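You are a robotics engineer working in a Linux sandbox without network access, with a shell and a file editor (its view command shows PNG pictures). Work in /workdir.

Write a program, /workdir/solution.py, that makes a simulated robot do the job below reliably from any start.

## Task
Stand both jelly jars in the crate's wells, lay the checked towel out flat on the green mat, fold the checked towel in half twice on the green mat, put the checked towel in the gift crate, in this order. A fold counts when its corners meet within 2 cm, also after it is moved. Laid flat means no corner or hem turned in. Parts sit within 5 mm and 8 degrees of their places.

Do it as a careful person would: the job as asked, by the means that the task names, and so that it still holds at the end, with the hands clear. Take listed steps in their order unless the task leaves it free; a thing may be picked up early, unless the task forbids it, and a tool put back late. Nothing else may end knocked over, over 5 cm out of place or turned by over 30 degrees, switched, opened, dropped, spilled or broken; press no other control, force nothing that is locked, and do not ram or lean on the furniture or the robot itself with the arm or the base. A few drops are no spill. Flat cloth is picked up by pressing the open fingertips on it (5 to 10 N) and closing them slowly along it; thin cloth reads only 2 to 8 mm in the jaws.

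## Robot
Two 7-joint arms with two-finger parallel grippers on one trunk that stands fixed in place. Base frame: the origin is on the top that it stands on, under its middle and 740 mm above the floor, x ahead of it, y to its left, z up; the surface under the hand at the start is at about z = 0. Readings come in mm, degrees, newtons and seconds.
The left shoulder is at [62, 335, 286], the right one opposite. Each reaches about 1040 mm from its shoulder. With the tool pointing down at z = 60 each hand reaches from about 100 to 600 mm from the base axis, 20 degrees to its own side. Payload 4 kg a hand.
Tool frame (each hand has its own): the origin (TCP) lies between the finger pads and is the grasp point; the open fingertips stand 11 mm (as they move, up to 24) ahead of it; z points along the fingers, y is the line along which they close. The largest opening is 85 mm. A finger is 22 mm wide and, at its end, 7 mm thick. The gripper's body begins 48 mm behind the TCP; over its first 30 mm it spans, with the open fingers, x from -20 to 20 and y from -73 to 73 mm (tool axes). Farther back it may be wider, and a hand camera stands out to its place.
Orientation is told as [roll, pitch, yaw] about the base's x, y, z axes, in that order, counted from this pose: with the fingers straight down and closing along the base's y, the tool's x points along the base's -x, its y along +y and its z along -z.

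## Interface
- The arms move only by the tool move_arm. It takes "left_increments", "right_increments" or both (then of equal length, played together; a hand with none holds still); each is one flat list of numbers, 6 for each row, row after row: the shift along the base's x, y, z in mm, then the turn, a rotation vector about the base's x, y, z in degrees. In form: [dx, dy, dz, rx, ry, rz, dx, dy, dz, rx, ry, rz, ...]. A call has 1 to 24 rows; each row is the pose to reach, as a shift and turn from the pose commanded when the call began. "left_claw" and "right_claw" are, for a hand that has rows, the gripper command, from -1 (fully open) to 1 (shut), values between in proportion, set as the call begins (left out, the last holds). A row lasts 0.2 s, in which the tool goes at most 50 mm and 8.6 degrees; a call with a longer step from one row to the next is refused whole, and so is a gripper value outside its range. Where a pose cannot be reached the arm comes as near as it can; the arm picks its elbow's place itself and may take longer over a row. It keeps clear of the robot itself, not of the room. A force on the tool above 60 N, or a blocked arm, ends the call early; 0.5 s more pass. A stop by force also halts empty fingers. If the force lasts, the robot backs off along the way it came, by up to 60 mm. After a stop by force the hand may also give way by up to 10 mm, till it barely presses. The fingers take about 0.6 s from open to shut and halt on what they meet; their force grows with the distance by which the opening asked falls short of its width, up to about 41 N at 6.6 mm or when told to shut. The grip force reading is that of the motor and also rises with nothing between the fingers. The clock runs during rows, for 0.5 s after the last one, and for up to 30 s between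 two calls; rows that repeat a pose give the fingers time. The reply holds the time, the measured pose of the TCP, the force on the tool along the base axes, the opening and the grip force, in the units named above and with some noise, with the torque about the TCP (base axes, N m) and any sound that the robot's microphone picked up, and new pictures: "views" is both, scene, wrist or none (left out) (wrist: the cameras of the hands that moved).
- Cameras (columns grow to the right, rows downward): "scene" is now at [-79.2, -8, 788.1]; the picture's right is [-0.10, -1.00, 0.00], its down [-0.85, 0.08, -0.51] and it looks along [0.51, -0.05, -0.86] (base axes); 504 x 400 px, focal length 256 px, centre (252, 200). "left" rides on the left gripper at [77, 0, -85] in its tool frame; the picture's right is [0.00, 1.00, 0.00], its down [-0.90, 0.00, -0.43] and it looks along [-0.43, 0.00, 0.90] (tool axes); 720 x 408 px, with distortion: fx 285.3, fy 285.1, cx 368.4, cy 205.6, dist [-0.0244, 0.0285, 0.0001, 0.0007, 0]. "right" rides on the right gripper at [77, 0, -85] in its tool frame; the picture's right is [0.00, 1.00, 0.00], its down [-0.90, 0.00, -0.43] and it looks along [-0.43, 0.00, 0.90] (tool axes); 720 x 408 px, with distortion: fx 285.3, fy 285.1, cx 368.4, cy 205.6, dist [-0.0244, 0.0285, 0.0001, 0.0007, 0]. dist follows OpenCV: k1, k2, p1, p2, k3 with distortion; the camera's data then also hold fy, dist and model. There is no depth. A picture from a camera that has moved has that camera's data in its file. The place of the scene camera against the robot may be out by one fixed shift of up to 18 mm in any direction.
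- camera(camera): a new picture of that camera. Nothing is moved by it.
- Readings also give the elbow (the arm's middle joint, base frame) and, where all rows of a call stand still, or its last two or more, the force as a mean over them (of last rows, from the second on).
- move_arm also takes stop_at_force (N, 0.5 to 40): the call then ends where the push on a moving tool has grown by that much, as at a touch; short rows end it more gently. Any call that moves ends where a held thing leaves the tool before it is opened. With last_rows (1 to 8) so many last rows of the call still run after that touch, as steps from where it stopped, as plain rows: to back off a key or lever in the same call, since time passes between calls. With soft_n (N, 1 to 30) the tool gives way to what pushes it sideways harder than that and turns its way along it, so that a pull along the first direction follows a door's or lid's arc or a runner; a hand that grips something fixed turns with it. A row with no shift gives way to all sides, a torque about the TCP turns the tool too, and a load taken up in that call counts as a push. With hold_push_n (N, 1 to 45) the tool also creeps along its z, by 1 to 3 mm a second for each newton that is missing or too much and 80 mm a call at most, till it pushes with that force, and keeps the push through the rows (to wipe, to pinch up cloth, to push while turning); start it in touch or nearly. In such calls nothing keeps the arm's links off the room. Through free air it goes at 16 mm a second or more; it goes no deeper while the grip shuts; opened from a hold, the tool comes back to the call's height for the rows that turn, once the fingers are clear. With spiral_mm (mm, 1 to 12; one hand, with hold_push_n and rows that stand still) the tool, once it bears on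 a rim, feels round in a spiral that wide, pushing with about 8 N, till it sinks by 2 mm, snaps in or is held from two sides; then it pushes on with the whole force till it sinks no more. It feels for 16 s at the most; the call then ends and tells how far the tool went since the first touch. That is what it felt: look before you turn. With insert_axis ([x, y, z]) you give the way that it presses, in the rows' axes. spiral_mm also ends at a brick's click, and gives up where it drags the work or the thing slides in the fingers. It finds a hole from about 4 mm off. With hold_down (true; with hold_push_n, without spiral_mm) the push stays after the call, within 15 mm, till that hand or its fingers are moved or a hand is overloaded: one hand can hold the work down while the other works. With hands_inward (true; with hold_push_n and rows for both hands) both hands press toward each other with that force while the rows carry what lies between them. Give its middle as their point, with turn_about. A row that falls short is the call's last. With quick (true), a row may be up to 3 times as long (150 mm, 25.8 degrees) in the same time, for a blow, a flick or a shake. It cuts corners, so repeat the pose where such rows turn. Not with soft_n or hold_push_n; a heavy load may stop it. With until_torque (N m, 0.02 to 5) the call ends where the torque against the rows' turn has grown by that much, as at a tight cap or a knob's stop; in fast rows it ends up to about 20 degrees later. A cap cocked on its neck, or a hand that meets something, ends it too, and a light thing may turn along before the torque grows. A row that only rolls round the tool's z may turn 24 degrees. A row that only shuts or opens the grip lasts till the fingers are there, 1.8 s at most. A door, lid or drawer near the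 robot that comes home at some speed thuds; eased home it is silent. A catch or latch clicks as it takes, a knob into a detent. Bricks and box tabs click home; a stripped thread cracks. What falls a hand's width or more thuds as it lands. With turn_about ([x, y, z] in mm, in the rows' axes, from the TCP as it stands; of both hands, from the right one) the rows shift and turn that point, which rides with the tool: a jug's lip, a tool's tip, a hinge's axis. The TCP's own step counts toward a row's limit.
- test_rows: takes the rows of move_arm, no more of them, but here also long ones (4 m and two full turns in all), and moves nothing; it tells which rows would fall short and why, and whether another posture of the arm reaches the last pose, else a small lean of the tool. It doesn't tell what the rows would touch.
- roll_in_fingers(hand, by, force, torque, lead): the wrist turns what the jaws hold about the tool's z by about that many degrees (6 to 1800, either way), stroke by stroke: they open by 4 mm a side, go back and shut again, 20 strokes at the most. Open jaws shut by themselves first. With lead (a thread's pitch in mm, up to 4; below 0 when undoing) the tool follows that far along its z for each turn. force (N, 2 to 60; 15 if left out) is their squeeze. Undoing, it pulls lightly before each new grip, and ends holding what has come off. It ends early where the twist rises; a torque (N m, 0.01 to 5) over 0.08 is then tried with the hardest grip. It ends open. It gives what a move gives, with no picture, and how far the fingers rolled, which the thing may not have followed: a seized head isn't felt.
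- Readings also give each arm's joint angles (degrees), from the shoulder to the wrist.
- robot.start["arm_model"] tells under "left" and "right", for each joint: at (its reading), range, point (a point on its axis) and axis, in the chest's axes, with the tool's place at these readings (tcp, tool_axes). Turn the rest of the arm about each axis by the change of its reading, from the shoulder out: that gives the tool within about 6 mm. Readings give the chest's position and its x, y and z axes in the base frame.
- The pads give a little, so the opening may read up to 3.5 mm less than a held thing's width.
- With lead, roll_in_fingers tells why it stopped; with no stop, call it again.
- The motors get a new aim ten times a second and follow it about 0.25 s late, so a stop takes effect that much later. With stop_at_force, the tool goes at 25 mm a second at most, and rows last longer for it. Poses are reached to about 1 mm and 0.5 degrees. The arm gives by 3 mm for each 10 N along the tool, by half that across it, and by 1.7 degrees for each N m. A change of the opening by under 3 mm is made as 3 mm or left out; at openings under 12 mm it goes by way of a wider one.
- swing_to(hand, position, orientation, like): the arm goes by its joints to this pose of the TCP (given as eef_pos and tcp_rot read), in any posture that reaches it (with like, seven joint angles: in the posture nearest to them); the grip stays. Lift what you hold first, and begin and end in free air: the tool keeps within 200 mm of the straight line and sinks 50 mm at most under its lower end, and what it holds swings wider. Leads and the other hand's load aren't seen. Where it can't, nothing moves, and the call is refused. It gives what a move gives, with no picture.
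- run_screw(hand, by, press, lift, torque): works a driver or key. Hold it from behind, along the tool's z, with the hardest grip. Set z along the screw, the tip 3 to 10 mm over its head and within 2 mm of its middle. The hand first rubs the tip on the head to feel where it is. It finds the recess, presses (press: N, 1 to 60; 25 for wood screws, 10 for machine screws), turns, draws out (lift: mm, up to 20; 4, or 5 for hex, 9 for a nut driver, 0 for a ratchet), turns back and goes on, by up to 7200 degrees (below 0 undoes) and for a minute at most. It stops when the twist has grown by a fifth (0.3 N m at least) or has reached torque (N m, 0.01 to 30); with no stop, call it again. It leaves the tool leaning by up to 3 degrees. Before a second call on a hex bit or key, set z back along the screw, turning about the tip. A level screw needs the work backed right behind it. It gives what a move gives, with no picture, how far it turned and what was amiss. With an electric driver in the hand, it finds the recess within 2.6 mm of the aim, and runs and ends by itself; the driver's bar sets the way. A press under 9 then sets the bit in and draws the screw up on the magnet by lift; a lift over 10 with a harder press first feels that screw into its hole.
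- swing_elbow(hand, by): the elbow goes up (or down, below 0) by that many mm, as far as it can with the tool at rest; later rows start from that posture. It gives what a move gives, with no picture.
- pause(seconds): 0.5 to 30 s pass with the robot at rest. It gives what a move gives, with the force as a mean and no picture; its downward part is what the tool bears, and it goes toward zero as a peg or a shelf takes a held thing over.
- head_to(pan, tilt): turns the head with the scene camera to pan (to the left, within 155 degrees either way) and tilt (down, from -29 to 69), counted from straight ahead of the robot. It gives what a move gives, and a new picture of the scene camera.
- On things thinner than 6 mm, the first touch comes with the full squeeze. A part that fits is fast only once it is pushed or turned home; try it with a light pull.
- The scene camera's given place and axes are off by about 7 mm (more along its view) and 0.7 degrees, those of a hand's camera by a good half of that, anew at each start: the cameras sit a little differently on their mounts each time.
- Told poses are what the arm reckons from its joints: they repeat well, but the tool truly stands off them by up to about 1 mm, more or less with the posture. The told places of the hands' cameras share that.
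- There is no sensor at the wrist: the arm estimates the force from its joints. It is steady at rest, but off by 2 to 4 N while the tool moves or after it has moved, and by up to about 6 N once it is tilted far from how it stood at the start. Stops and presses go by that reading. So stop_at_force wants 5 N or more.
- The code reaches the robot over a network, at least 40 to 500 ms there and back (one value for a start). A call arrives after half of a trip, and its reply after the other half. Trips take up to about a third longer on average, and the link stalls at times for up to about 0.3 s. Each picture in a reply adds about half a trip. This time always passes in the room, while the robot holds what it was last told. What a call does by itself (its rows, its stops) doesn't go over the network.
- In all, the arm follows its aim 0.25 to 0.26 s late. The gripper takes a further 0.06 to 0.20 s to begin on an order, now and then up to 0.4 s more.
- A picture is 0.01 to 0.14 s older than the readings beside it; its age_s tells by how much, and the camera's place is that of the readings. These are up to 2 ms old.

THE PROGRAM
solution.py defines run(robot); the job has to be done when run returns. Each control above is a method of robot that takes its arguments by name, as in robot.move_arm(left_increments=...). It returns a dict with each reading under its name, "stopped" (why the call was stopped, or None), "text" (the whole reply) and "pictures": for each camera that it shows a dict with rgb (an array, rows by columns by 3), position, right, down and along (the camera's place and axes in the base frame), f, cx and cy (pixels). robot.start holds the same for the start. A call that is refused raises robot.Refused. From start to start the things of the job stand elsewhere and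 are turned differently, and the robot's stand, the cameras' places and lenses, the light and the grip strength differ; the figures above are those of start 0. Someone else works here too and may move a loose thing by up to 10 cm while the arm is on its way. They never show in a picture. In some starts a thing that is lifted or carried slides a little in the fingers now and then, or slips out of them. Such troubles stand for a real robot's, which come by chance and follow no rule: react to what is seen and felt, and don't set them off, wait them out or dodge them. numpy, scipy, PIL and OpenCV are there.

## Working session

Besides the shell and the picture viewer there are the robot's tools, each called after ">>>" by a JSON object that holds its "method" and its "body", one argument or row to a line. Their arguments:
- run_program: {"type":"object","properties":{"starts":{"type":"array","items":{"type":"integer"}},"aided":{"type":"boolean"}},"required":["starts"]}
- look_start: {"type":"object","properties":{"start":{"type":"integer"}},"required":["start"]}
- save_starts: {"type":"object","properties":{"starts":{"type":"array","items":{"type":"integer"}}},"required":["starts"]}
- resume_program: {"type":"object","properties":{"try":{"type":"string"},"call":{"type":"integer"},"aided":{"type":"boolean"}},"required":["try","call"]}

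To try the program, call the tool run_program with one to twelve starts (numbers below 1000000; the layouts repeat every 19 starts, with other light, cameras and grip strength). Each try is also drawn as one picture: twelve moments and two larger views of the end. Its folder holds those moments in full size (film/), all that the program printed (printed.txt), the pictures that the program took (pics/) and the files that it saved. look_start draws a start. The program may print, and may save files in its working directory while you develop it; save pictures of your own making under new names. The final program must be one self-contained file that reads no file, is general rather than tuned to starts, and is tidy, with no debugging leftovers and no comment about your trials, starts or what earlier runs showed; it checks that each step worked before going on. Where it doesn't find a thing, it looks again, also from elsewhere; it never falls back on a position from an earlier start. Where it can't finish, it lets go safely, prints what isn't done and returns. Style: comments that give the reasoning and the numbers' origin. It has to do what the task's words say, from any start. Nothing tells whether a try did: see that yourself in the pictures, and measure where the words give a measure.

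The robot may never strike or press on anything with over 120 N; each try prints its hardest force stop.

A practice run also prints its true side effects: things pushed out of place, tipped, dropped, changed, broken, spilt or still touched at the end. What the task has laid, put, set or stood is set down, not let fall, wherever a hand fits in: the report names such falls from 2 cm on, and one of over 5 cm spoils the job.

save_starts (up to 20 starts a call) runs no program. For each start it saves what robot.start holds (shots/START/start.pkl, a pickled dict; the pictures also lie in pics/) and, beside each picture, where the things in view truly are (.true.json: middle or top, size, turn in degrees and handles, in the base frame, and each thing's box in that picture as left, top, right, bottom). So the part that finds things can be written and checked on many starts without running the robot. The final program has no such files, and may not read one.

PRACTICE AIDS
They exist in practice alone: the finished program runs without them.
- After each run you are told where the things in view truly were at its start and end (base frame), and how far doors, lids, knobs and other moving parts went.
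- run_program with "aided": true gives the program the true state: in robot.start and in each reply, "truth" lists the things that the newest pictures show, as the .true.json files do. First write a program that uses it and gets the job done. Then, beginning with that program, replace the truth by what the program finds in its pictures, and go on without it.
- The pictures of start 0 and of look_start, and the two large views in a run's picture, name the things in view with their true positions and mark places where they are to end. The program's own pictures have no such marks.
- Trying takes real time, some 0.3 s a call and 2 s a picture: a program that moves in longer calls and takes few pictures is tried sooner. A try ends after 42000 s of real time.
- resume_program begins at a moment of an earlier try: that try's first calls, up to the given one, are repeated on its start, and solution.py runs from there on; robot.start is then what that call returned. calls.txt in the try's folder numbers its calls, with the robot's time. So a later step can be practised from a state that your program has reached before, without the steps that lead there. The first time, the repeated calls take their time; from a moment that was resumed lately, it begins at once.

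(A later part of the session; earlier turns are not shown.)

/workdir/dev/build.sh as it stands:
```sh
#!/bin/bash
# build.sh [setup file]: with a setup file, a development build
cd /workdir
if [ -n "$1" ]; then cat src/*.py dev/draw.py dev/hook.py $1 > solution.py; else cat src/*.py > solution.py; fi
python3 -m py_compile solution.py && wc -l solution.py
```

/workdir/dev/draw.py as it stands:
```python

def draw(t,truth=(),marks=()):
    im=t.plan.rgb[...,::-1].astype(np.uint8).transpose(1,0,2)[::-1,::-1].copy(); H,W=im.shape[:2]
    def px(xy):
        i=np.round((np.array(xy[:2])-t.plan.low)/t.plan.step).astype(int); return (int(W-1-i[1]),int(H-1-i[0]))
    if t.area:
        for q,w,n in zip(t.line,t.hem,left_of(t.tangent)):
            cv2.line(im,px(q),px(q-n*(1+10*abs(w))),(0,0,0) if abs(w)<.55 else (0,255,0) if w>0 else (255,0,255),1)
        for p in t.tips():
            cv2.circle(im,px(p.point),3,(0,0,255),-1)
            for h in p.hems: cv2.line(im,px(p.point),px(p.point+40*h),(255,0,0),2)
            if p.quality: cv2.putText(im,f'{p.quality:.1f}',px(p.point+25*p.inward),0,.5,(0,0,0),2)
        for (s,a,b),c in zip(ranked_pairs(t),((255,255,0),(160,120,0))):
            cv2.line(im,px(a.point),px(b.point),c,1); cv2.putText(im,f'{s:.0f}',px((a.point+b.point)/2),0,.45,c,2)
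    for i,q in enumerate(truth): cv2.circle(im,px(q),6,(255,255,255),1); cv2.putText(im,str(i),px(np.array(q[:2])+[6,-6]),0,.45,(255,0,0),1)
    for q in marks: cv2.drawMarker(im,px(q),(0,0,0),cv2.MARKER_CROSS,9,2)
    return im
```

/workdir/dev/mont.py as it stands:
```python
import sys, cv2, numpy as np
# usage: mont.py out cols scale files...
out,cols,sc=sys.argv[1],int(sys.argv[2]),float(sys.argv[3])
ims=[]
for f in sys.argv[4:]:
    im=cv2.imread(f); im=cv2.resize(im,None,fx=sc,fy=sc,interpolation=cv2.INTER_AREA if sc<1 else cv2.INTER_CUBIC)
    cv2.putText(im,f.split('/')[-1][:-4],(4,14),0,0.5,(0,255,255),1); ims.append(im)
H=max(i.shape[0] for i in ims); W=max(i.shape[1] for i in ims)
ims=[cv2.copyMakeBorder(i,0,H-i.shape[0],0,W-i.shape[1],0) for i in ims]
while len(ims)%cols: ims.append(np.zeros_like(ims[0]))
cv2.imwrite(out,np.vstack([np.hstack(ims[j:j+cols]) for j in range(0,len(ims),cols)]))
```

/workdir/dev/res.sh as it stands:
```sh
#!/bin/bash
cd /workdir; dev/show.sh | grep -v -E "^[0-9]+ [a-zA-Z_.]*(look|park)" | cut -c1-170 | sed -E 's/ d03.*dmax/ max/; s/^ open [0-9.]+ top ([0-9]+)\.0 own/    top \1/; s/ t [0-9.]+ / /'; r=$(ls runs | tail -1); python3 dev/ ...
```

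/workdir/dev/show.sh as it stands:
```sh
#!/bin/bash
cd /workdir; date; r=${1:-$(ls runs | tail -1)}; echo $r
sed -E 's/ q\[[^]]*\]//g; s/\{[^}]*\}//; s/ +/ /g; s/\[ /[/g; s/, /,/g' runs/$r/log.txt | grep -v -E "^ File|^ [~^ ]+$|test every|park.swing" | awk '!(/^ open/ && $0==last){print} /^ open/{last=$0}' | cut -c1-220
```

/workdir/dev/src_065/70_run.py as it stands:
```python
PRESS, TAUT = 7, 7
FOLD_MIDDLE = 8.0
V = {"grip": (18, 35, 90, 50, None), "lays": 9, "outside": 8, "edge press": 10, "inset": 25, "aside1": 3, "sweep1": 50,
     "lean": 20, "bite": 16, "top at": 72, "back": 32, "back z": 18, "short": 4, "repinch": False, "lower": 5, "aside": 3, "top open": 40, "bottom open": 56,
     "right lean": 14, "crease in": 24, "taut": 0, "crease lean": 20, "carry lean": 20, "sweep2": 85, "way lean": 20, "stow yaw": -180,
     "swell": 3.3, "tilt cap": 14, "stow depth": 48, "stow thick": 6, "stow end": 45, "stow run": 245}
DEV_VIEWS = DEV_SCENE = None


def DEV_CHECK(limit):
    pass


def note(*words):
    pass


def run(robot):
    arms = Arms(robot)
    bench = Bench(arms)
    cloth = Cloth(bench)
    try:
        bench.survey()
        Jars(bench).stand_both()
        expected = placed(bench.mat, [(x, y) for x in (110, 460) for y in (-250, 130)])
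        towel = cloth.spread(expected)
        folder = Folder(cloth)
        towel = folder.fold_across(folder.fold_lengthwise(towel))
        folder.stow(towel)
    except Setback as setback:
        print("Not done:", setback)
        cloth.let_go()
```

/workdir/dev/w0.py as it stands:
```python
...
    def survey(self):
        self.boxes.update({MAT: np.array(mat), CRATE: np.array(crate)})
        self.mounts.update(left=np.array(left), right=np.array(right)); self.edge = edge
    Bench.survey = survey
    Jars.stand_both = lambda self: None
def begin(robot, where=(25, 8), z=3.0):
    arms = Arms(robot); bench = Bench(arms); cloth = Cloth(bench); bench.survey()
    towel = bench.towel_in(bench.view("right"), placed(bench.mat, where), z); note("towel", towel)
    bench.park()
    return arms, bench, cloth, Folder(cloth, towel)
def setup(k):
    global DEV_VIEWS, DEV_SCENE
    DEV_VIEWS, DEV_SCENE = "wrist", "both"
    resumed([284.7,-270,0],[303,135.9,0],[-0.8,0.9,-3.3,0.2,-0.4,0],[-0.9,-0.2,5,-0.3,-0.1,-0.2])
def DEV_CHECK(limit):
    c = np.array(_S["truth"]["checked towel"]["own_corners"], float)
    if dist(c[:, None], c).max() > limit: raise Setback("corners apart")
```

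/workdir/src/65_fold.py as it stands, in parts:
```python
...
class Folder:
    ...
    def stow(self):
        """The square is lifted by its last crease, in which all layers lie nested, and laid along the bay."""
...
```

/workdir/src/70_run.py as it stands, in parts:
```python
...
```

```bash
cd /workdir; dev/res.sh right 15
```

```text
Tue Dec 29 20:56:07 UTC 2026
074_start7
TOWEL 0 area 0.25 open 0.26 top 22.0 own [[441,-157,3],[445,-159,4],[443,-148,4],[439,-153,10]] max 11
NOTE apex [378.2 -367.5]
2 stow2.slide l:[432.7 476.5 300. 89.9 -0.1 0. ] F[0.2,-0.5,-0.1] w85.2 r:[378.1 -363.1 59.9 -89.7 0.3 0. ] F[-0.1,1.2,1.5] w60.5 
3 stow2.slide r:[378.2 -363.4 14.1 -90.2 -0.2 0. ] F[-0.9,0.0,2.6] w60.5 
4 slide.press r:[378.5 -364.3 8.1 -90.2 -0.2 0.1] F[0.4,1.6,3.9] w60.5 [-0.21,0.12]
    top 23 [[441,-157,3],[445,-159,4],[443,-148,4],[439,-153,10]] max 11
5 slide.press r:[378.4 -364.3 4.6 -90.1 -0.1 0.1] F[0.8,-0.6,5.5] w60.5 [-0.11,0.22]
    top 22 [[441,-157,3],[445,-159,4],[443,-148,4],[439,-153,10]] max 11
6 slide.press r:[378.3 -364.8 3.7 -90.1 0. 0.1] F[-0.4,-0.3,8.2] w60.7 [-0.08,0.25]
    top 21 [[441,-157,3],[445,-159,4],[443,-148,4],[439,-153,10]] max 11
7 stow2.slide r:[378.9 -412.8 -2.2 -90.3 -0.1 -0.1] F[-1.0,6.9,7.3] w60.7 [-0.21,0.15]
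    top 19 [[441,-157,3],[445,-159,4],[441,-153,4],[438,-159,9]] max 9
8 stow2.slide r:[378. -525.9 -2.3 -90.2 -0.2 0. ] F[-0.3,7.6,9.7] w60.7 [-0.3,0.21]
9 stow2.slide r:[377.8 -554.8 -4. -90.1 -0.2 0. ] F[-0.2,4.5,2.5] w60.0 [-0.6,0.2]
10 stow2.slide r:[378.5 -572.3 -4.3 -90.1 -0.2 -0.1] F[1.1,6.2,5.7] w60.5 [-0.2,0.49]
11 stow2.slide r:[377.5 -574.1 57.9 -90. -0.5 0.2] F[0.4,0.7,-0.9] w60.0 
12 stow2 r:[379.5 -583.4 31.5 -180.1 -0.1 -52.5] F[2.1,1.6,1.8] w66.0 
13 stow2.scoop r:[378. -547. -12.2 -180.2 -0.1 -51.8] F[0.6,-0.5,1.5] w66.0 
14 stow2.scoop r:[377.8 -546.7 23.9 -180.2 -0.1 -51.8] F[2.0,0.6,-0.5] w66.0 
15 stow2.scoop r:[378.3 -552.5 20.9 -179.7 0.2 -52.3] F[1.5,2.9,0.8] w52.8 
16 stow2.scoop r:[378. -558.6 16.1 -180.2 -0.2 -51.7] F[2.2,3.8,2.3] w40.1 
17 stow2.scoop r:[377.9 -563. 12.1 -179.7 0.2 -52.2] F[1.2,1.2,2.4] w26.9 
18 stow2.scoop r:[378.6 -567.7 6.9 -180.2 -0.2 -51.7] F[1.7,0.9,2.2] w12.7 
19 stow2.scoop r:[378.2 -571.8 2.4 -180.2 -0.3 -52.2] F[2.2,1.1,1.5] w0.0 
20 stow2 r:[378.4 -590.1 1.6 -179.6 0.1 -52.2] F[1.1,2.7,2.0] w0.0 
21 stow2 r:[378.6 -588.8 4. -180.2 0.1 -51.8] F[0.3,0.5,0.5] w24.0 
22 stow2 r:[377. -579.9 2. -180. 0. -52.2] F[2.0,1.3,1.3] w66.0 
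23 stow2.scoop r:[379. -546.6 -12.9 -180. 0. -51.7] F[0.0,-0.7,2.0] w65.5 
24 stow2.scoop r:[378.1 -546.8 26.5 -180. -0.1 -52.1] F[1.5,1.3,0.5] w66.0 
25 stow2.scoop r:[378.2 -552.6 22.1 -180. -0.1 -52.1] F[2.2,2.6,2.0] w52.8 
26 stow2.scoop r:[378. -558.7 18.4 -180. -0.1 -52.1] F[2.3,2.5,2.5] w39.6 
27 stow2.scoop r:[378.5 -562.6 14. -180. 0. -51.7] F[0.9,1.5,2.3] w26.9 
28 stow2.scoop r:[378. -568. 9. -180.1 0.2 -52.2] F[2.4,2.4,2.1] w12.7 
29 stow2.scoop r:[378.3 -571.9 4.1 -179.9 -0.1 -52.1] F[1.8,0.9,2.2] w0.0 
NOTE reach True
31 stow2 r:[377.9 -409.7 295.9 -180.2 0.2 0.2] F[-0.3,0.9,0.8] w0.0 
Traceback (most recent call last):
<run_path>.Setback: the towel slipped from the fingers
```

```bash
cd /workdir; cat > dev/w3.py <<'E'
def _run(robot):
    global CREASE_BITE, INTO_BAY
    arms, bench, cloth, folder = begin(robot, (95, 0), 10.0)
    folder.first_stripes = np.array([29, 13.5])
    bench.look_at_crate = lambda: None
    CREASE_BITE = 70.0; V["thick"] = 4
    INTO_BAY = ((60, 275), (88, 202), (76, 170), (58, 146), (30, 123), (-70, 40), (-92, 22))
    folder.stow()
E
dev/build.sh "dev/w0.py dev/w3.py"
```

```text
1808 solution.py
```

>>> {"method": "resume_program", "body": {
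  "try": "073_start7",
  "call": 101,
  "aided": true
}}

```text
start 7: the program ran to its end; ended at 304 s after 22 calls; force stops 0; side effects: none; picture: runs/075_start7/film.png
truly, at the start (base frame, mm): cactus jelly jar middle [473.0, 343.0, 41.0], turned 130.0 degrees; cactus jelly jar middle [281.0, 343.0, 41.0], turned -121.0 degrees; checked towel middle [612.0, -312.0, 19.0], its own corners [[735.0, -411.0, 16.0], [636.0, -414.0, 5.0], [522.0, -248.0, 1.0], [665.0, -242.0, 24.0]], 22% lying open; green mat top [285.0, -270.0, 2.0], turned 90.0 degrees; gift crate top [269.0, 135.0, 5.0], turned 90.0 degrees; gift crate middle [303.0, 135.0, 20.0], turned 90.0 degrees
truly, at the end (base frame, mm): cactus jelly jar middle [473.0, 343.0, 41.0], turned 130.0 degrees; cactus jelly jar middle [281.0, 343.0, 41.0], turned -121.0 degrees; checked towel middle [259.0, 135.0, 12.0], its own corners [[340.0, 72.0, 7.0], [360.0, 74.0, 6.0], [364.0, 71.0, 7.0], [353.0, 72.0, 14.0]], 25% lying open; green mat top [285.0, -270.0, 2.0], turned 90.0 degrees; gift crate top [269.0, 135.0, 5.0], turned 90.0 degrees; gift crate middle [303.0, 135.0, 20.0], turned 90.0 degrees
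0.25 | sim 304s wall 313s
```

```bash
cd /workdir; dev/res.sh right 9
```

```text
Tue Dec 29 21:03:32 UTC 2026
075_start7
TOWEL 0 area 0.25 open 0.26 top 22.0 own [[441,-157,3],[445,-159,4],[443,-148,4],[439,-153,10]] max 11
2 stow l:[432.5 476.5 299.4 89.9 -0.1 0.1] F[0.2,-0.3,-0.1] w85.2 
4 stow.straddle r:[378. -334.8 69.9 0. -0.1 -2.9] F[-0.5,2.0,2.1] w76.3 
5 stow.straddle r:[378. -336.3 7.8 0. -0.1 -2.9] F[0.4,2.0,1.2] w76.3 
6 straddle.press r:[378.1 -335.8 -3. -0.1 -0.2 -2.9] F[-0.8,2.0,1.6] w76.3 [-0.28,-0.16]
7 straddle.press r:[378.2 -335.8 -5.6 0. -0.1 -2.5] F[-2.4,0.3,10.5] w78.0 [-0.21,-0.02]
8 stow.straddle r:[378.8 -331.1 -1.1 -0.2 -0. -2.6] F[-1.0,-6.7,20.7] w61.7 [-0.47,-0.02]
9 stow.straddle r:[378.7 -320.8 3.1 0.3 0. -4.2] F[-1.5,-9.4,17.3] w40.8 [-0.37,-0.09]
10 stow.straddle r:[377.6 -306.3 5.3 -0.1 -0.1 -8.6] F[1.7,-5.8,9.7] w22.1 [0.07,-0.02]
11 stow.straddle r:[377.5 -296.9 5. 0. -0. -8.4] F[-0.2,-3.2,10.8] w10.8 [-0.2,-0.09]
    top 42 [[442,-153,3],[446,-154,4],[445,-143,4],[441,-148,9]] max 11
12 stow.straddle r:[376.9 -294.7 24.4 -0. 0.1 -8.6] F[0.2,1.5,-0.2] w9.6 
    top 62 [[442,-151,3],[446,-153,4],[444,-141,4],[441,-150,8]] max 12
13 stow r:[377.8 -137.5 295. -0.1 -0. -0.3] F[-1.1,1.5,-1.2] w9.1 
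    top 334 [[427,-153,125],[427,-138,128],[430,-120,129],[429,-121,146]] max 38
14 stow r:[391.8 136.1 201.3 -89.7 0.5 0. ] F[-0.8,0.9,2.3] w8.9 
    top 241 [[377,96,31],[398,95,34],[401,87,35],[408,86,51]] max 38
15 stow r:[391.4 135.8 201.5 -89.7 0.4 0. ] F[-0.6,0.3,2.2] w8.9 
16 stow r:[333.2 136. 122.4 -90.2 -0. -0. ] F[-0.6,1.1,1.6] w8.9 
    top 162 [[342,72,6],[370,75,6],[383,69,7],[379,69,13]] max 41
17 stow r:[210.6 135.8 22. -90.2 -0.1 0. ] F[1.3,1.3,2.4] w9.1 
    top 62 [[340,72,7],[360,75,6],[365,71,6],[354,72,14]] max 25
18 stow r:[199.2 135.6 22.9 -90.2 -0.1 0. ] F[1.7,0.1,1.1] w40.1 
19 stow r:[198.8 135.9 139.8 -90.2 -0.1 -0.1] F[-0.6,-0.2,-0.1] w40.1 
```

View /workdir/view/m.png

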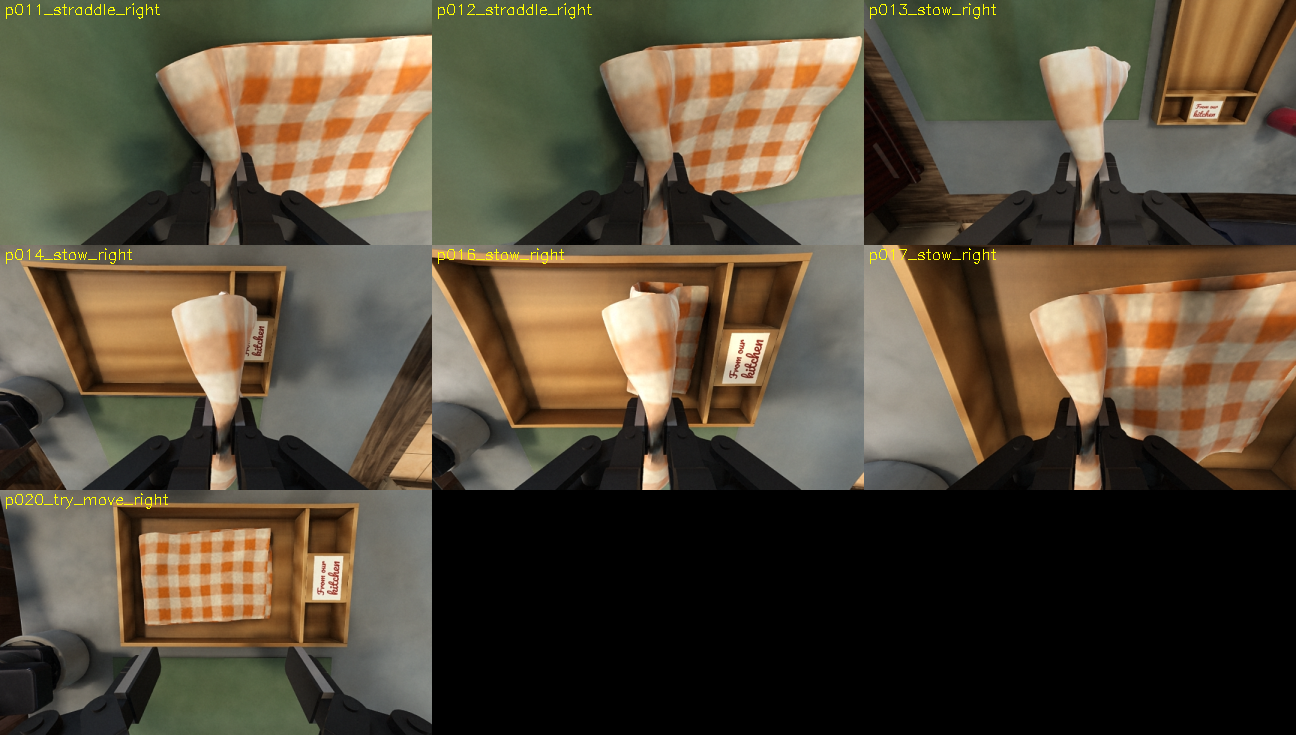

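```bash
cd /workdir && wc -l src/* && cat src/65_fold.py
```

```text
   53 src/00_head.py
  248 src/10_view.py
    2 src/15_kinds.py
  271 src/20_towel.py
  200 src/30_arms.py
  153 src/40_bench.py
  140 src/50_jars.py
  365 src/60_cloth.py
  231 src/65_fold.py
   31 src/70_run.py
 1694 total
# ---------------------------------------------------------------- folding and stowing

def carried(poses, middle, turn, z):
    """The hands' poses, moved to a new middle and turned as one rigid pair."""
    start, pivot = middle_of(poses), np.r_[0, 0, turn]
    return {hand: hand_pose(middle + placed(pivot, pose[:2] - start), z, pose[3] + turn, placed(pivot, pose[4:]))
            for hand, pose in poses.items()}


def middle_of(poses):
    return np.mean([pose[:2] for pose in poses.values()], 0)


def joined(*stations):
    """Paths through stations, each of which gives a pose or a path for each hand."""
    return {hand: [pose for station in stations for pose in np.reshape(station[hand], (-1, 6))]
            for hand in stations[0]}


def level_pair(points, z, yaws):
    poses = {hand: level_pose(hand, point, z, yaws[hand]) for hand, point in points.items()}
    if any(pose is None for pose in poses.values()):
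        raise Setback("the towel is out of reach")
    return poses


def laying_down(ends, way, drop):
    """Stations that lay cloth, hanging by `drop`, down along `way`. As it lands the hands go
    on almost level by 50 mm, which turns the ends of both layers back and leaves no tuck."""
    legs = ((drop + 50, drop + 8), (drop + 27, drop - 22), (drop - 15, drop - 47), (22, 20), (0, 0))
    return [{hand: shifted(pose, -back * way, pose[2] + up) for hand, pose in ends.items()} for back, up in legs]


def jaw_pose(xy, z, yaw, lean, opening):
    """The pose of a hand, leaning along the line in which it closes, that has its lower
    fingertip at this place. The fingers swing on links, so they shorten as they open."""
    cos, sin = heading(np.linalg.norm(lean))
    shorter = 12 * (opening / OPEN) ** 2.6
    return hand_pose(xy - (shorter * sin + opening / 2 * cos) * unit(lean),
                     z - shorter * cos + opening / 2 * sin, yaw, lean)


def scoop_pose(xy, z, inward, opening):
    """The right hand, leaning out over the table's edge, with its lower fingertip at this place."""
    return jaw_pose(xy, z, bearing(inward) - 270, -V["lean"] * inward, opening)


class EdgeGrip:
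    """The fingers astride an edge of the folded towel. A pinch from above takes the top
    layer alone; a finger that comes along the mat from outside pushes up all layers."""

    def __init__(self, held, inward, opening, thickness):
        self.held, self.inward, self.opening, self.thickness = held, inward, opening, thickness

    def pose(self, closed, z=0):
        """The pose with the fingers closed by this share. The inner finger stays where it is,
        on the cloth, and the hand tilts to keep the outer one lower by the cloth's thickness."""
        width = self.opening * (1 - closed)
        tilt = min(np.degrees(self.thickness / (width + 7)), 8)
        return hand_pose(self.held[:2] - width / 2 * self.inward, z, self.held[3], self.held[4:] - tilt * self.inward)


class Folder:
    """Folds the flat towel to a strip, then to a square, and lays that in the crate."""

    def __init__(self, cloth, towel):
        self.cloth, self.bench, self.arms = cloth, cloth.bench, cloth.arms
        self.towel = towel
        self.strip = np.array([STRIP[0] - 15, self.bench.edge - V["overhang"] + TOWEL_LONG / 2])
        # The near right corner ends on top of the square.
        self.first_stripes = towel.first_stripes(0)

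    def check_reach(self, poses, *stations):
        if not self.arms.can_follow(joined(self.arms.over(poses), *stations)):
            raise Setback("the arms cannot follow the fold")

    def follow(self, stations, step):
        self.arms.move(joined(*stations), step=step, views=DEV_VIEWS)
        if not self.cloth.holds(stations[0]):
            raise Setback("the towel slipped from the fingers")

    def release(self, way):
        """Open, with room on the side to which the held cloth falls back, and rise."""
        arms = self.arms
        arms.move({hand: [shifted(arms.pose(hand), 8 * way)] for hand in HANDS}, dict.fromkeys(HANDS, 36), rest=1)
        arms.move({hand: [shifted(arms.pose(hand), z=TRAVEL)] for hand in HANDS}, step=25, views=DEV_VIEWS)

    def look(self, middle, size, z):
        corners = middle + (np.array(size) / 2 + 28) * [(-1, -1), (-1, 1), (1, -1), (1, 1)]
        self.towel = self.bench.look_at_towel(placed(self.bench.mat, corners), z)
        note("towel", self.towel)
        sides, corner = self.cloth.misfit(self.towel, size)
        if sides > V["sides"] or corner > V["corner"]:
            raise Setback("the fold is not even")

    def look_at_strip(self):
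        self.look(self.strip, (TOWEL_SHORT / 2, TOWEL_LONG - V["overhang"] + 8), 6.0)

    def look_at_square(self):
        self.look(self.strip + (0, TOWEL_LONG / 4), (TOWEL_SHORT / 2, TOWEL_LONG / 2), 10.0)
        note("tops", self.towel.top_corner(2, self.first_stripes))

    def fold_lengthwise(self):
        """Lifted by the middles of its short hems, the towel hangs with its halves
        face to face, and it is laid down so with the crease towards the robot."""
        arms, mat, towel = self.arms, self.bench.mat, self.towel
        self.feel_edge()
        near_right, far_right, far_left, near_left = towel.quad()
        points = {"left": towel.halfway(far_left, near_left, 25), "right": towel.halfway(near_right, far_right, 25)}
        points = {hand: point + V["aside1"] * heading(mat[2]) for hand, point in points.items()}
        across = bearing(points["left"] - points["right"])
        poses = level_pair(points, 0, {"left": across, "right": across - 360})
        half = dist(*points.values()) / 2
        drop, back = TOWEL_SHORT / 2 - 25, -heading(mat[2])
        ends, drawn = (level_pair({hand: placed(mat, middle + (19 - TOWEL_SHORT / 4, SIDE[hand] * half)) for hand in HANDS},
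                                  14, {"left": mat[2] + 90, "right": mat[2] - 270}) for middle in (STRIP, self.strip))
        start, *down = laying_down(ends, back, drop)
        up = [{hand: shifted(pose, z=start[hand][2]) for hand, pose in poses.items()}, start]
        self.check_reach(poses, *up, *down, drawn)
        arms.move(arms.over({hand: shifted(pose, z=60) for hand, pose in poses.items()}), dict.fromkeys(HANDS, 51))
        arms.move({hand: [touching(pose, 6)] for hand, pose in poses.items()}, step=35)
        arms.press(HANDS, PRESS + 1)
        arms.move(dict.fromkeys(HANDS, []), dict.fromkeys(HANDS, 0), rest=4, hold_push_n=PRESS + 1)
        self.follow([{hand: shifted(arms.pose(hand), z=28) for hand in HANDS}], 15)
        self.follow(up, 30)
        self.follow(down, 24)
        arms.move(dict.fromkeys(HANDS, []), rest=3)
        self.follow([drawn], 10)
        self.release(back)
        self.look_at_strip()

    def straddle(self, grips, give=0):
        """Close the fingers round an edge and lift it a little, outward by `give`."""
        arms = self.arms
        arms.move(arms.over({hand: grip.pose(0, 70) for hand, grip in grips.items()}),
                  {hand: grip.opening for hand, grip in grips.items()})
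        arms.move({hand: [touching(grip.pose(0), 6)] for hand, grip in grips.items()}, step=35)
        arms.press(grips, EDGE_PRESS)
        for closed in (0.22, 0.45, 0.7, 1):
            arms.move({hand: [grip.pose(closed, arms.pose(hand)[2])] for hand, grip in grips.items()},
                      {hand: grip.opening * (1 - closed) for hand, grip in grips.items()},
                      rest=1 + 2 * (closed == 1), hold_push_n=EDGE_PRESS, views=DEV_VIEWS if closed == 1 else None)
        self.follow([{hand: shifted(arms.pose(hand), -give * grip.inward, 27) for hand, grip in grips.items()}], 15)

    def feel_edge(self):
        """Touch the table's side with the fingertip that is later to rise close by it."""
        arms, bench = self.arms, self.bench
        inward = heading(bench.mat[2] + 90)
        rim = placed(bench.mat, (self.strip[0], bench.edge))
        above, outside, touch, inside = (scoop_pose(rim - out * inward, z, inward, SCOOP_OPENING)
                                         for out, z in ((25, 20), (10, -7), (0, -7), (-12, -7)))
        arms.move(arms.over({"right": above}), {"right": SCOOP_OPENING})
        arms.move({"right": [outside]}, step=15)
        if arms.move({"right": [inside]}, step=2, stop_at_force=6):
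            raise Setback("the table's edge is not where it was seen")
        arms.move({"right": []}, rest=1)
        note("felt edge", bench.edge, (arms.pose("right") - touch)[:2] @ inward)
        bench.edge += (arms.pose("right") - touch)[:2] @ inward
        arms.move({"right": [outside, above]})
        self.strip[1] = bench.edge - V["overhang"] + TOWEL_LONG / 2

    def fold_across(self):
        """The right hand takes the overhanging end by its faces and turns that half over like a page."""
        arms, mat, strip = self.arms, self.bench.mat, self.towel
        near_right, far_right, far_left, near_left = strip.quad()
        end = (far_left + near_left) / 2
        along = unit(end - (near_right + far_right) / 2)
        back = left_of(along)
        rim = crossing((end, along), (placed(mat, (0, self.bench.edge)), heading(mat[2])))
        # The drooping end does not show its length, but the checks on the table do.
        _, depths = strip.stripes(rim - 56 * back, np.array([along, back]))
        overhang = (self.first_stripes[0] - depths[0] - 8) % PERIOD + 8
        note("overhang", overhang, TOWEL_LONG - dist(rim, end), "rim", rim, "end", end)
        scoop = [scoop_pose(rim - out * along, z, along, SCOOP_OPENING) for out, z in SCOOP]
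        start, height = rim - SCOOP[-1][0] * along, SCOOP[-1][1]
        bite = overhang - SCOOP[-1][0]
        end = end - (bite + V["end by"]) * along - V["end out"] * back
        middle, half, yaw = (start + end) / 2, (end - start) / 2, scoop[0][3]
        page = [hand_pose(middle + part * half, 15 + up * np.linalg.norm(half), yaw, lean * along)
                for part, up, lean in PAGE_TURN]
        self.check_reach({"right": scoop[0]}, {"right": scoop + page})
        arms.move(arms.over({"left": self.bench.aside(), "right": scoop[0]}), {"right": SCOOP_OPENING})
        arms.move({"right": scoop[1:3]}, step=12, rest=1, views=DEV_VIEWS)
        arms.move({"right": scoop[3:]}, step=6, rest=1, views=DEV_VIEWS)
        # The fingers act sooner than the arm, so only small steps keep the lower one in its place.
        for opening in np.linspace(SCOOP_OPENING, 0, 6)[1:]:
            arms.move({"right": [scoop_pose(start, height, along, opening)]}, {"right": opening},
                      rest=1 + 2 * (opening == 0), views=DEV_VIEWS if opening == 0 else None)
        self.follow([{"right": page[:4]}], 25)
        self.follow([{"right": page[4:]}], 20)
        last = page[-1]
        arms.move({"right": [jaw_pose(last[:2], last[2], yaw, last[4:], 24)]}, {"right": 24}, rest=2)
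        away = jaw_pose(last[:2] + (bite + 12) * along, last[2], yaw, last[4:], 24)
        arms.move({"right": [away]}, step=10, views=DEV_VIEWS)
        arms.move({"right": [shifted(away, z=TRAVEL)]})
        self.look_at_square()

    def stow(self):
        """The square is lifted by its last crease, in which all layers lie nested, and laid along the bay."""
        bench, arms, square = self.bench, self.arms, self.towel
        bench.look_at_crate()
        bench.park()
        near, far, _, _ = square.quad()
        inward = left_of(unit(far - near))
        pose = level_pair({"right": square.inside_edge((near + far) / 2, inward, CREASE_BITE)}, 0,
                          {"right": bearing(inward) - 90})["right"]
        grip = EdgeGrip(pose, inward, CREASE_BITE + 6, V["thick"])
        up = [shifted(pose, on * inward, z) for on, z in PEEL]
        down = [hand_pose(placed(bench.crate, (x, 0)), z, bench.crate[2] - 90) for x, z in INTO_BAY]
        arms.move(arms.over({"left": bench.aside()}))
        self.check_reach({"right": grip.pose(0)}, {"right": up + down})
        self.straddle({"right": grip})
        self.follow([{"right": up}], 20)
        self.follow([{"right": down[:2]}], 22)
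        arms.move({"right": []}, rest=3)
        self.follow([{"right": down[2:5]}], 16)
        self.follow([{"right": down[5:]}], 16)
        arms.move({"right": [shifted(arms.pose("right"), -12 * heading(bench.crate[2]))]}, {"right": 40}, rest=2)
        arms.move({"right": [shifted(arms.pose("right"), z=TRAVEL)]}, step=25)
        bench.look({"right": camera_pose(bench.crate[:2] - (20, 30), 300, -90, 20)})
        bench.park()


STRIP = np.array([110.0, -37])
CREASE_BITE, EDGE_PRESS = 46.0, 10
SCOOP_OPENING = 66.0
SCOOP = ((40, 10), (34, -24), (2.5, -35), (2.5, 4))
PAGE_TURN = ((-0.93, 0.24, -42), (-0.58, 0.63, -24), (0, 0.78, 0), (0.45, 0.68, 16), (0.72, 0.5, 26),
             (0.92, 0.24, 34), (0.98, 0.09, 38), (1, 0, 38))
PEEL = ((60, 120), (150, 177), (160, 295))
INTO_BAY = ((60, 295), (88, 222), (76, 190), (58, 166), (30, 143), (-95, 40), (-117, 22))
```

```bash
cd /workdir && cat src/70_run.py && cat dev/w0.py dev/w3.py dev/w1.py dev/b3.py && cat dev/build.sh dev/res.sh
```

```text
PRESS, TAUT = 7, 7
FOLD_MIDDLE = 8.0
V = {"grip": (18, 35, 90, 50, None), "lays": 14, "aside1": 3, "end by": -2, "end out": 0, "lean": 52, "overhang": 26, "thick": 3.0, "sides": 30, "corner": 30, "rounds": 1}
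DEV_VIEWS = DEV_SCENE = None


def note(*words):
    pass


def run(robot):
    arms = Arms(robot)
    bench = Bench(arms)
    cloth = Cloth(bench)
    try:
        bench.survey()
        Jars(bench).stand_both()
        expected = placed(bench.mat, [(x, y) for x in (110, 460) for y in (-250, 130)])
        for _ in range(V["rounds"]):
            folder = Folder(cloth, cloth.spread(expected))
            try:
                folder.fold_lengthwise()
                folder.fold_across()
                return folder.stow()
            except Setback as setback:
                print("Beginning the towel again:", setback)
                expected = cloth.let_go() or folder.towel.line
        raise Setback("the towel is not folded in the crate")
    except Setback as setback:
        print("Not done:", setback)
        cloth.let_go()
def resumed(mat, crate, left, right, edge=-298.5):
    def survey(self):
        self.boxes.update({MAT: np.array(mat), CRATE: np.array(crate)})
        self.mounts.update(left=np.array(left), right=np.array(right)); self.edge = edge
    Bench.survey = survey
    Jars.stand_both = lambda self: None
def begin(robot, where=(25, 8), z=3.0):
    arms = Arms(robot); bench = Bench(arms); cloth = Cloth(bench); bench.survey()
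    towel = bench.towel_in(bench.view("right"), placed(bench.mat, where), z); note("towel", towel)
    bench.park()
    return arms, bench, cloth, Folder(cloth, towel)
def setup(k):
    global DEV_VIEWS, DEV_SCENE
    DEV_VIEWS, DEV_SCENE = "wrist", "both"
    resumed([284.7,-270,0],[303,135.9,0],[-0.8,0.9,-3.3,0.2,-0.4,0],[-0.9,-0.2,5,-0.3,-0.1,-0.2])
def DEV_CHECK(limit):
    c = np.array(_S["truth"]["checked towel"]["own_corners"], float)
    if dist(c[:, None], c).max() > limit: raise Setback("corners apart")
def _run(robot):
    global CREASE_BITE, INTO_BAY
    arms, bench, cloth, folder = begin(robot, (95, 0), 10.0)
    folder.first_stripes = np.array([29, 13.5])
    bench.look_at_crate = lambda: None
    CREASE_BITE = 70.0; V["thick"] = 4
    INTO_BAY = ((60, 275), (88, 202), (76, 170), (58, 146), (30, 123), (-70, 40), (-92, 22))
    folder.stow()
def _run(robot):
    arms, bench, cloth, folder = begin(robot)
    folder.fold_lengthwise()
    folder.fold_across()
    DEV_CHECK(40)
    folder.stow()
def setup(k):
    global DEV_VIEWS, DEV_SCENE
    DEV_VIEWS, DEV_SCENE = "wrist", None
    _S["sum"].append(f"k{k}")
_stow = Folder.stow
def stow(self):
    _stow(self); c = np.array(_S["truth"]["checked towel"]["own_corners"], float); _S["sum"].append(f"END {dist(c[:, None], c).max():.0f}")
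Folder.stow = stow
#!/bin/bash
# build.sh [setup file]: with a setup file, a development build
cd /workdir
if [ -n "$1" ]; then cat src/*.py dev/draw.py dev/hook.py $1 > solution.py; else cat src/*.py > solution.py; fi
python3 -m py_compile solution.py && wc -l solution.py
#!/bin/bash
cd /workdir; dev/show.sh | grep -v -E "^[0-9]+ [a-zA-Z_.]*(look|park)" | cut -c1-170 | sed -E 's/ d03.*dmax/ max/; s/^ open [0-9.]+ top ([0-9]+)\.0 own/    top \1/; s/ t [0-9.]+ / /'; r=$(ls runs | tail -1); python3 dev/mont.py view/m.png 3 0.6 $(ls runs/$r/p*_${1:-right}.png | tail -${2:-9})
```

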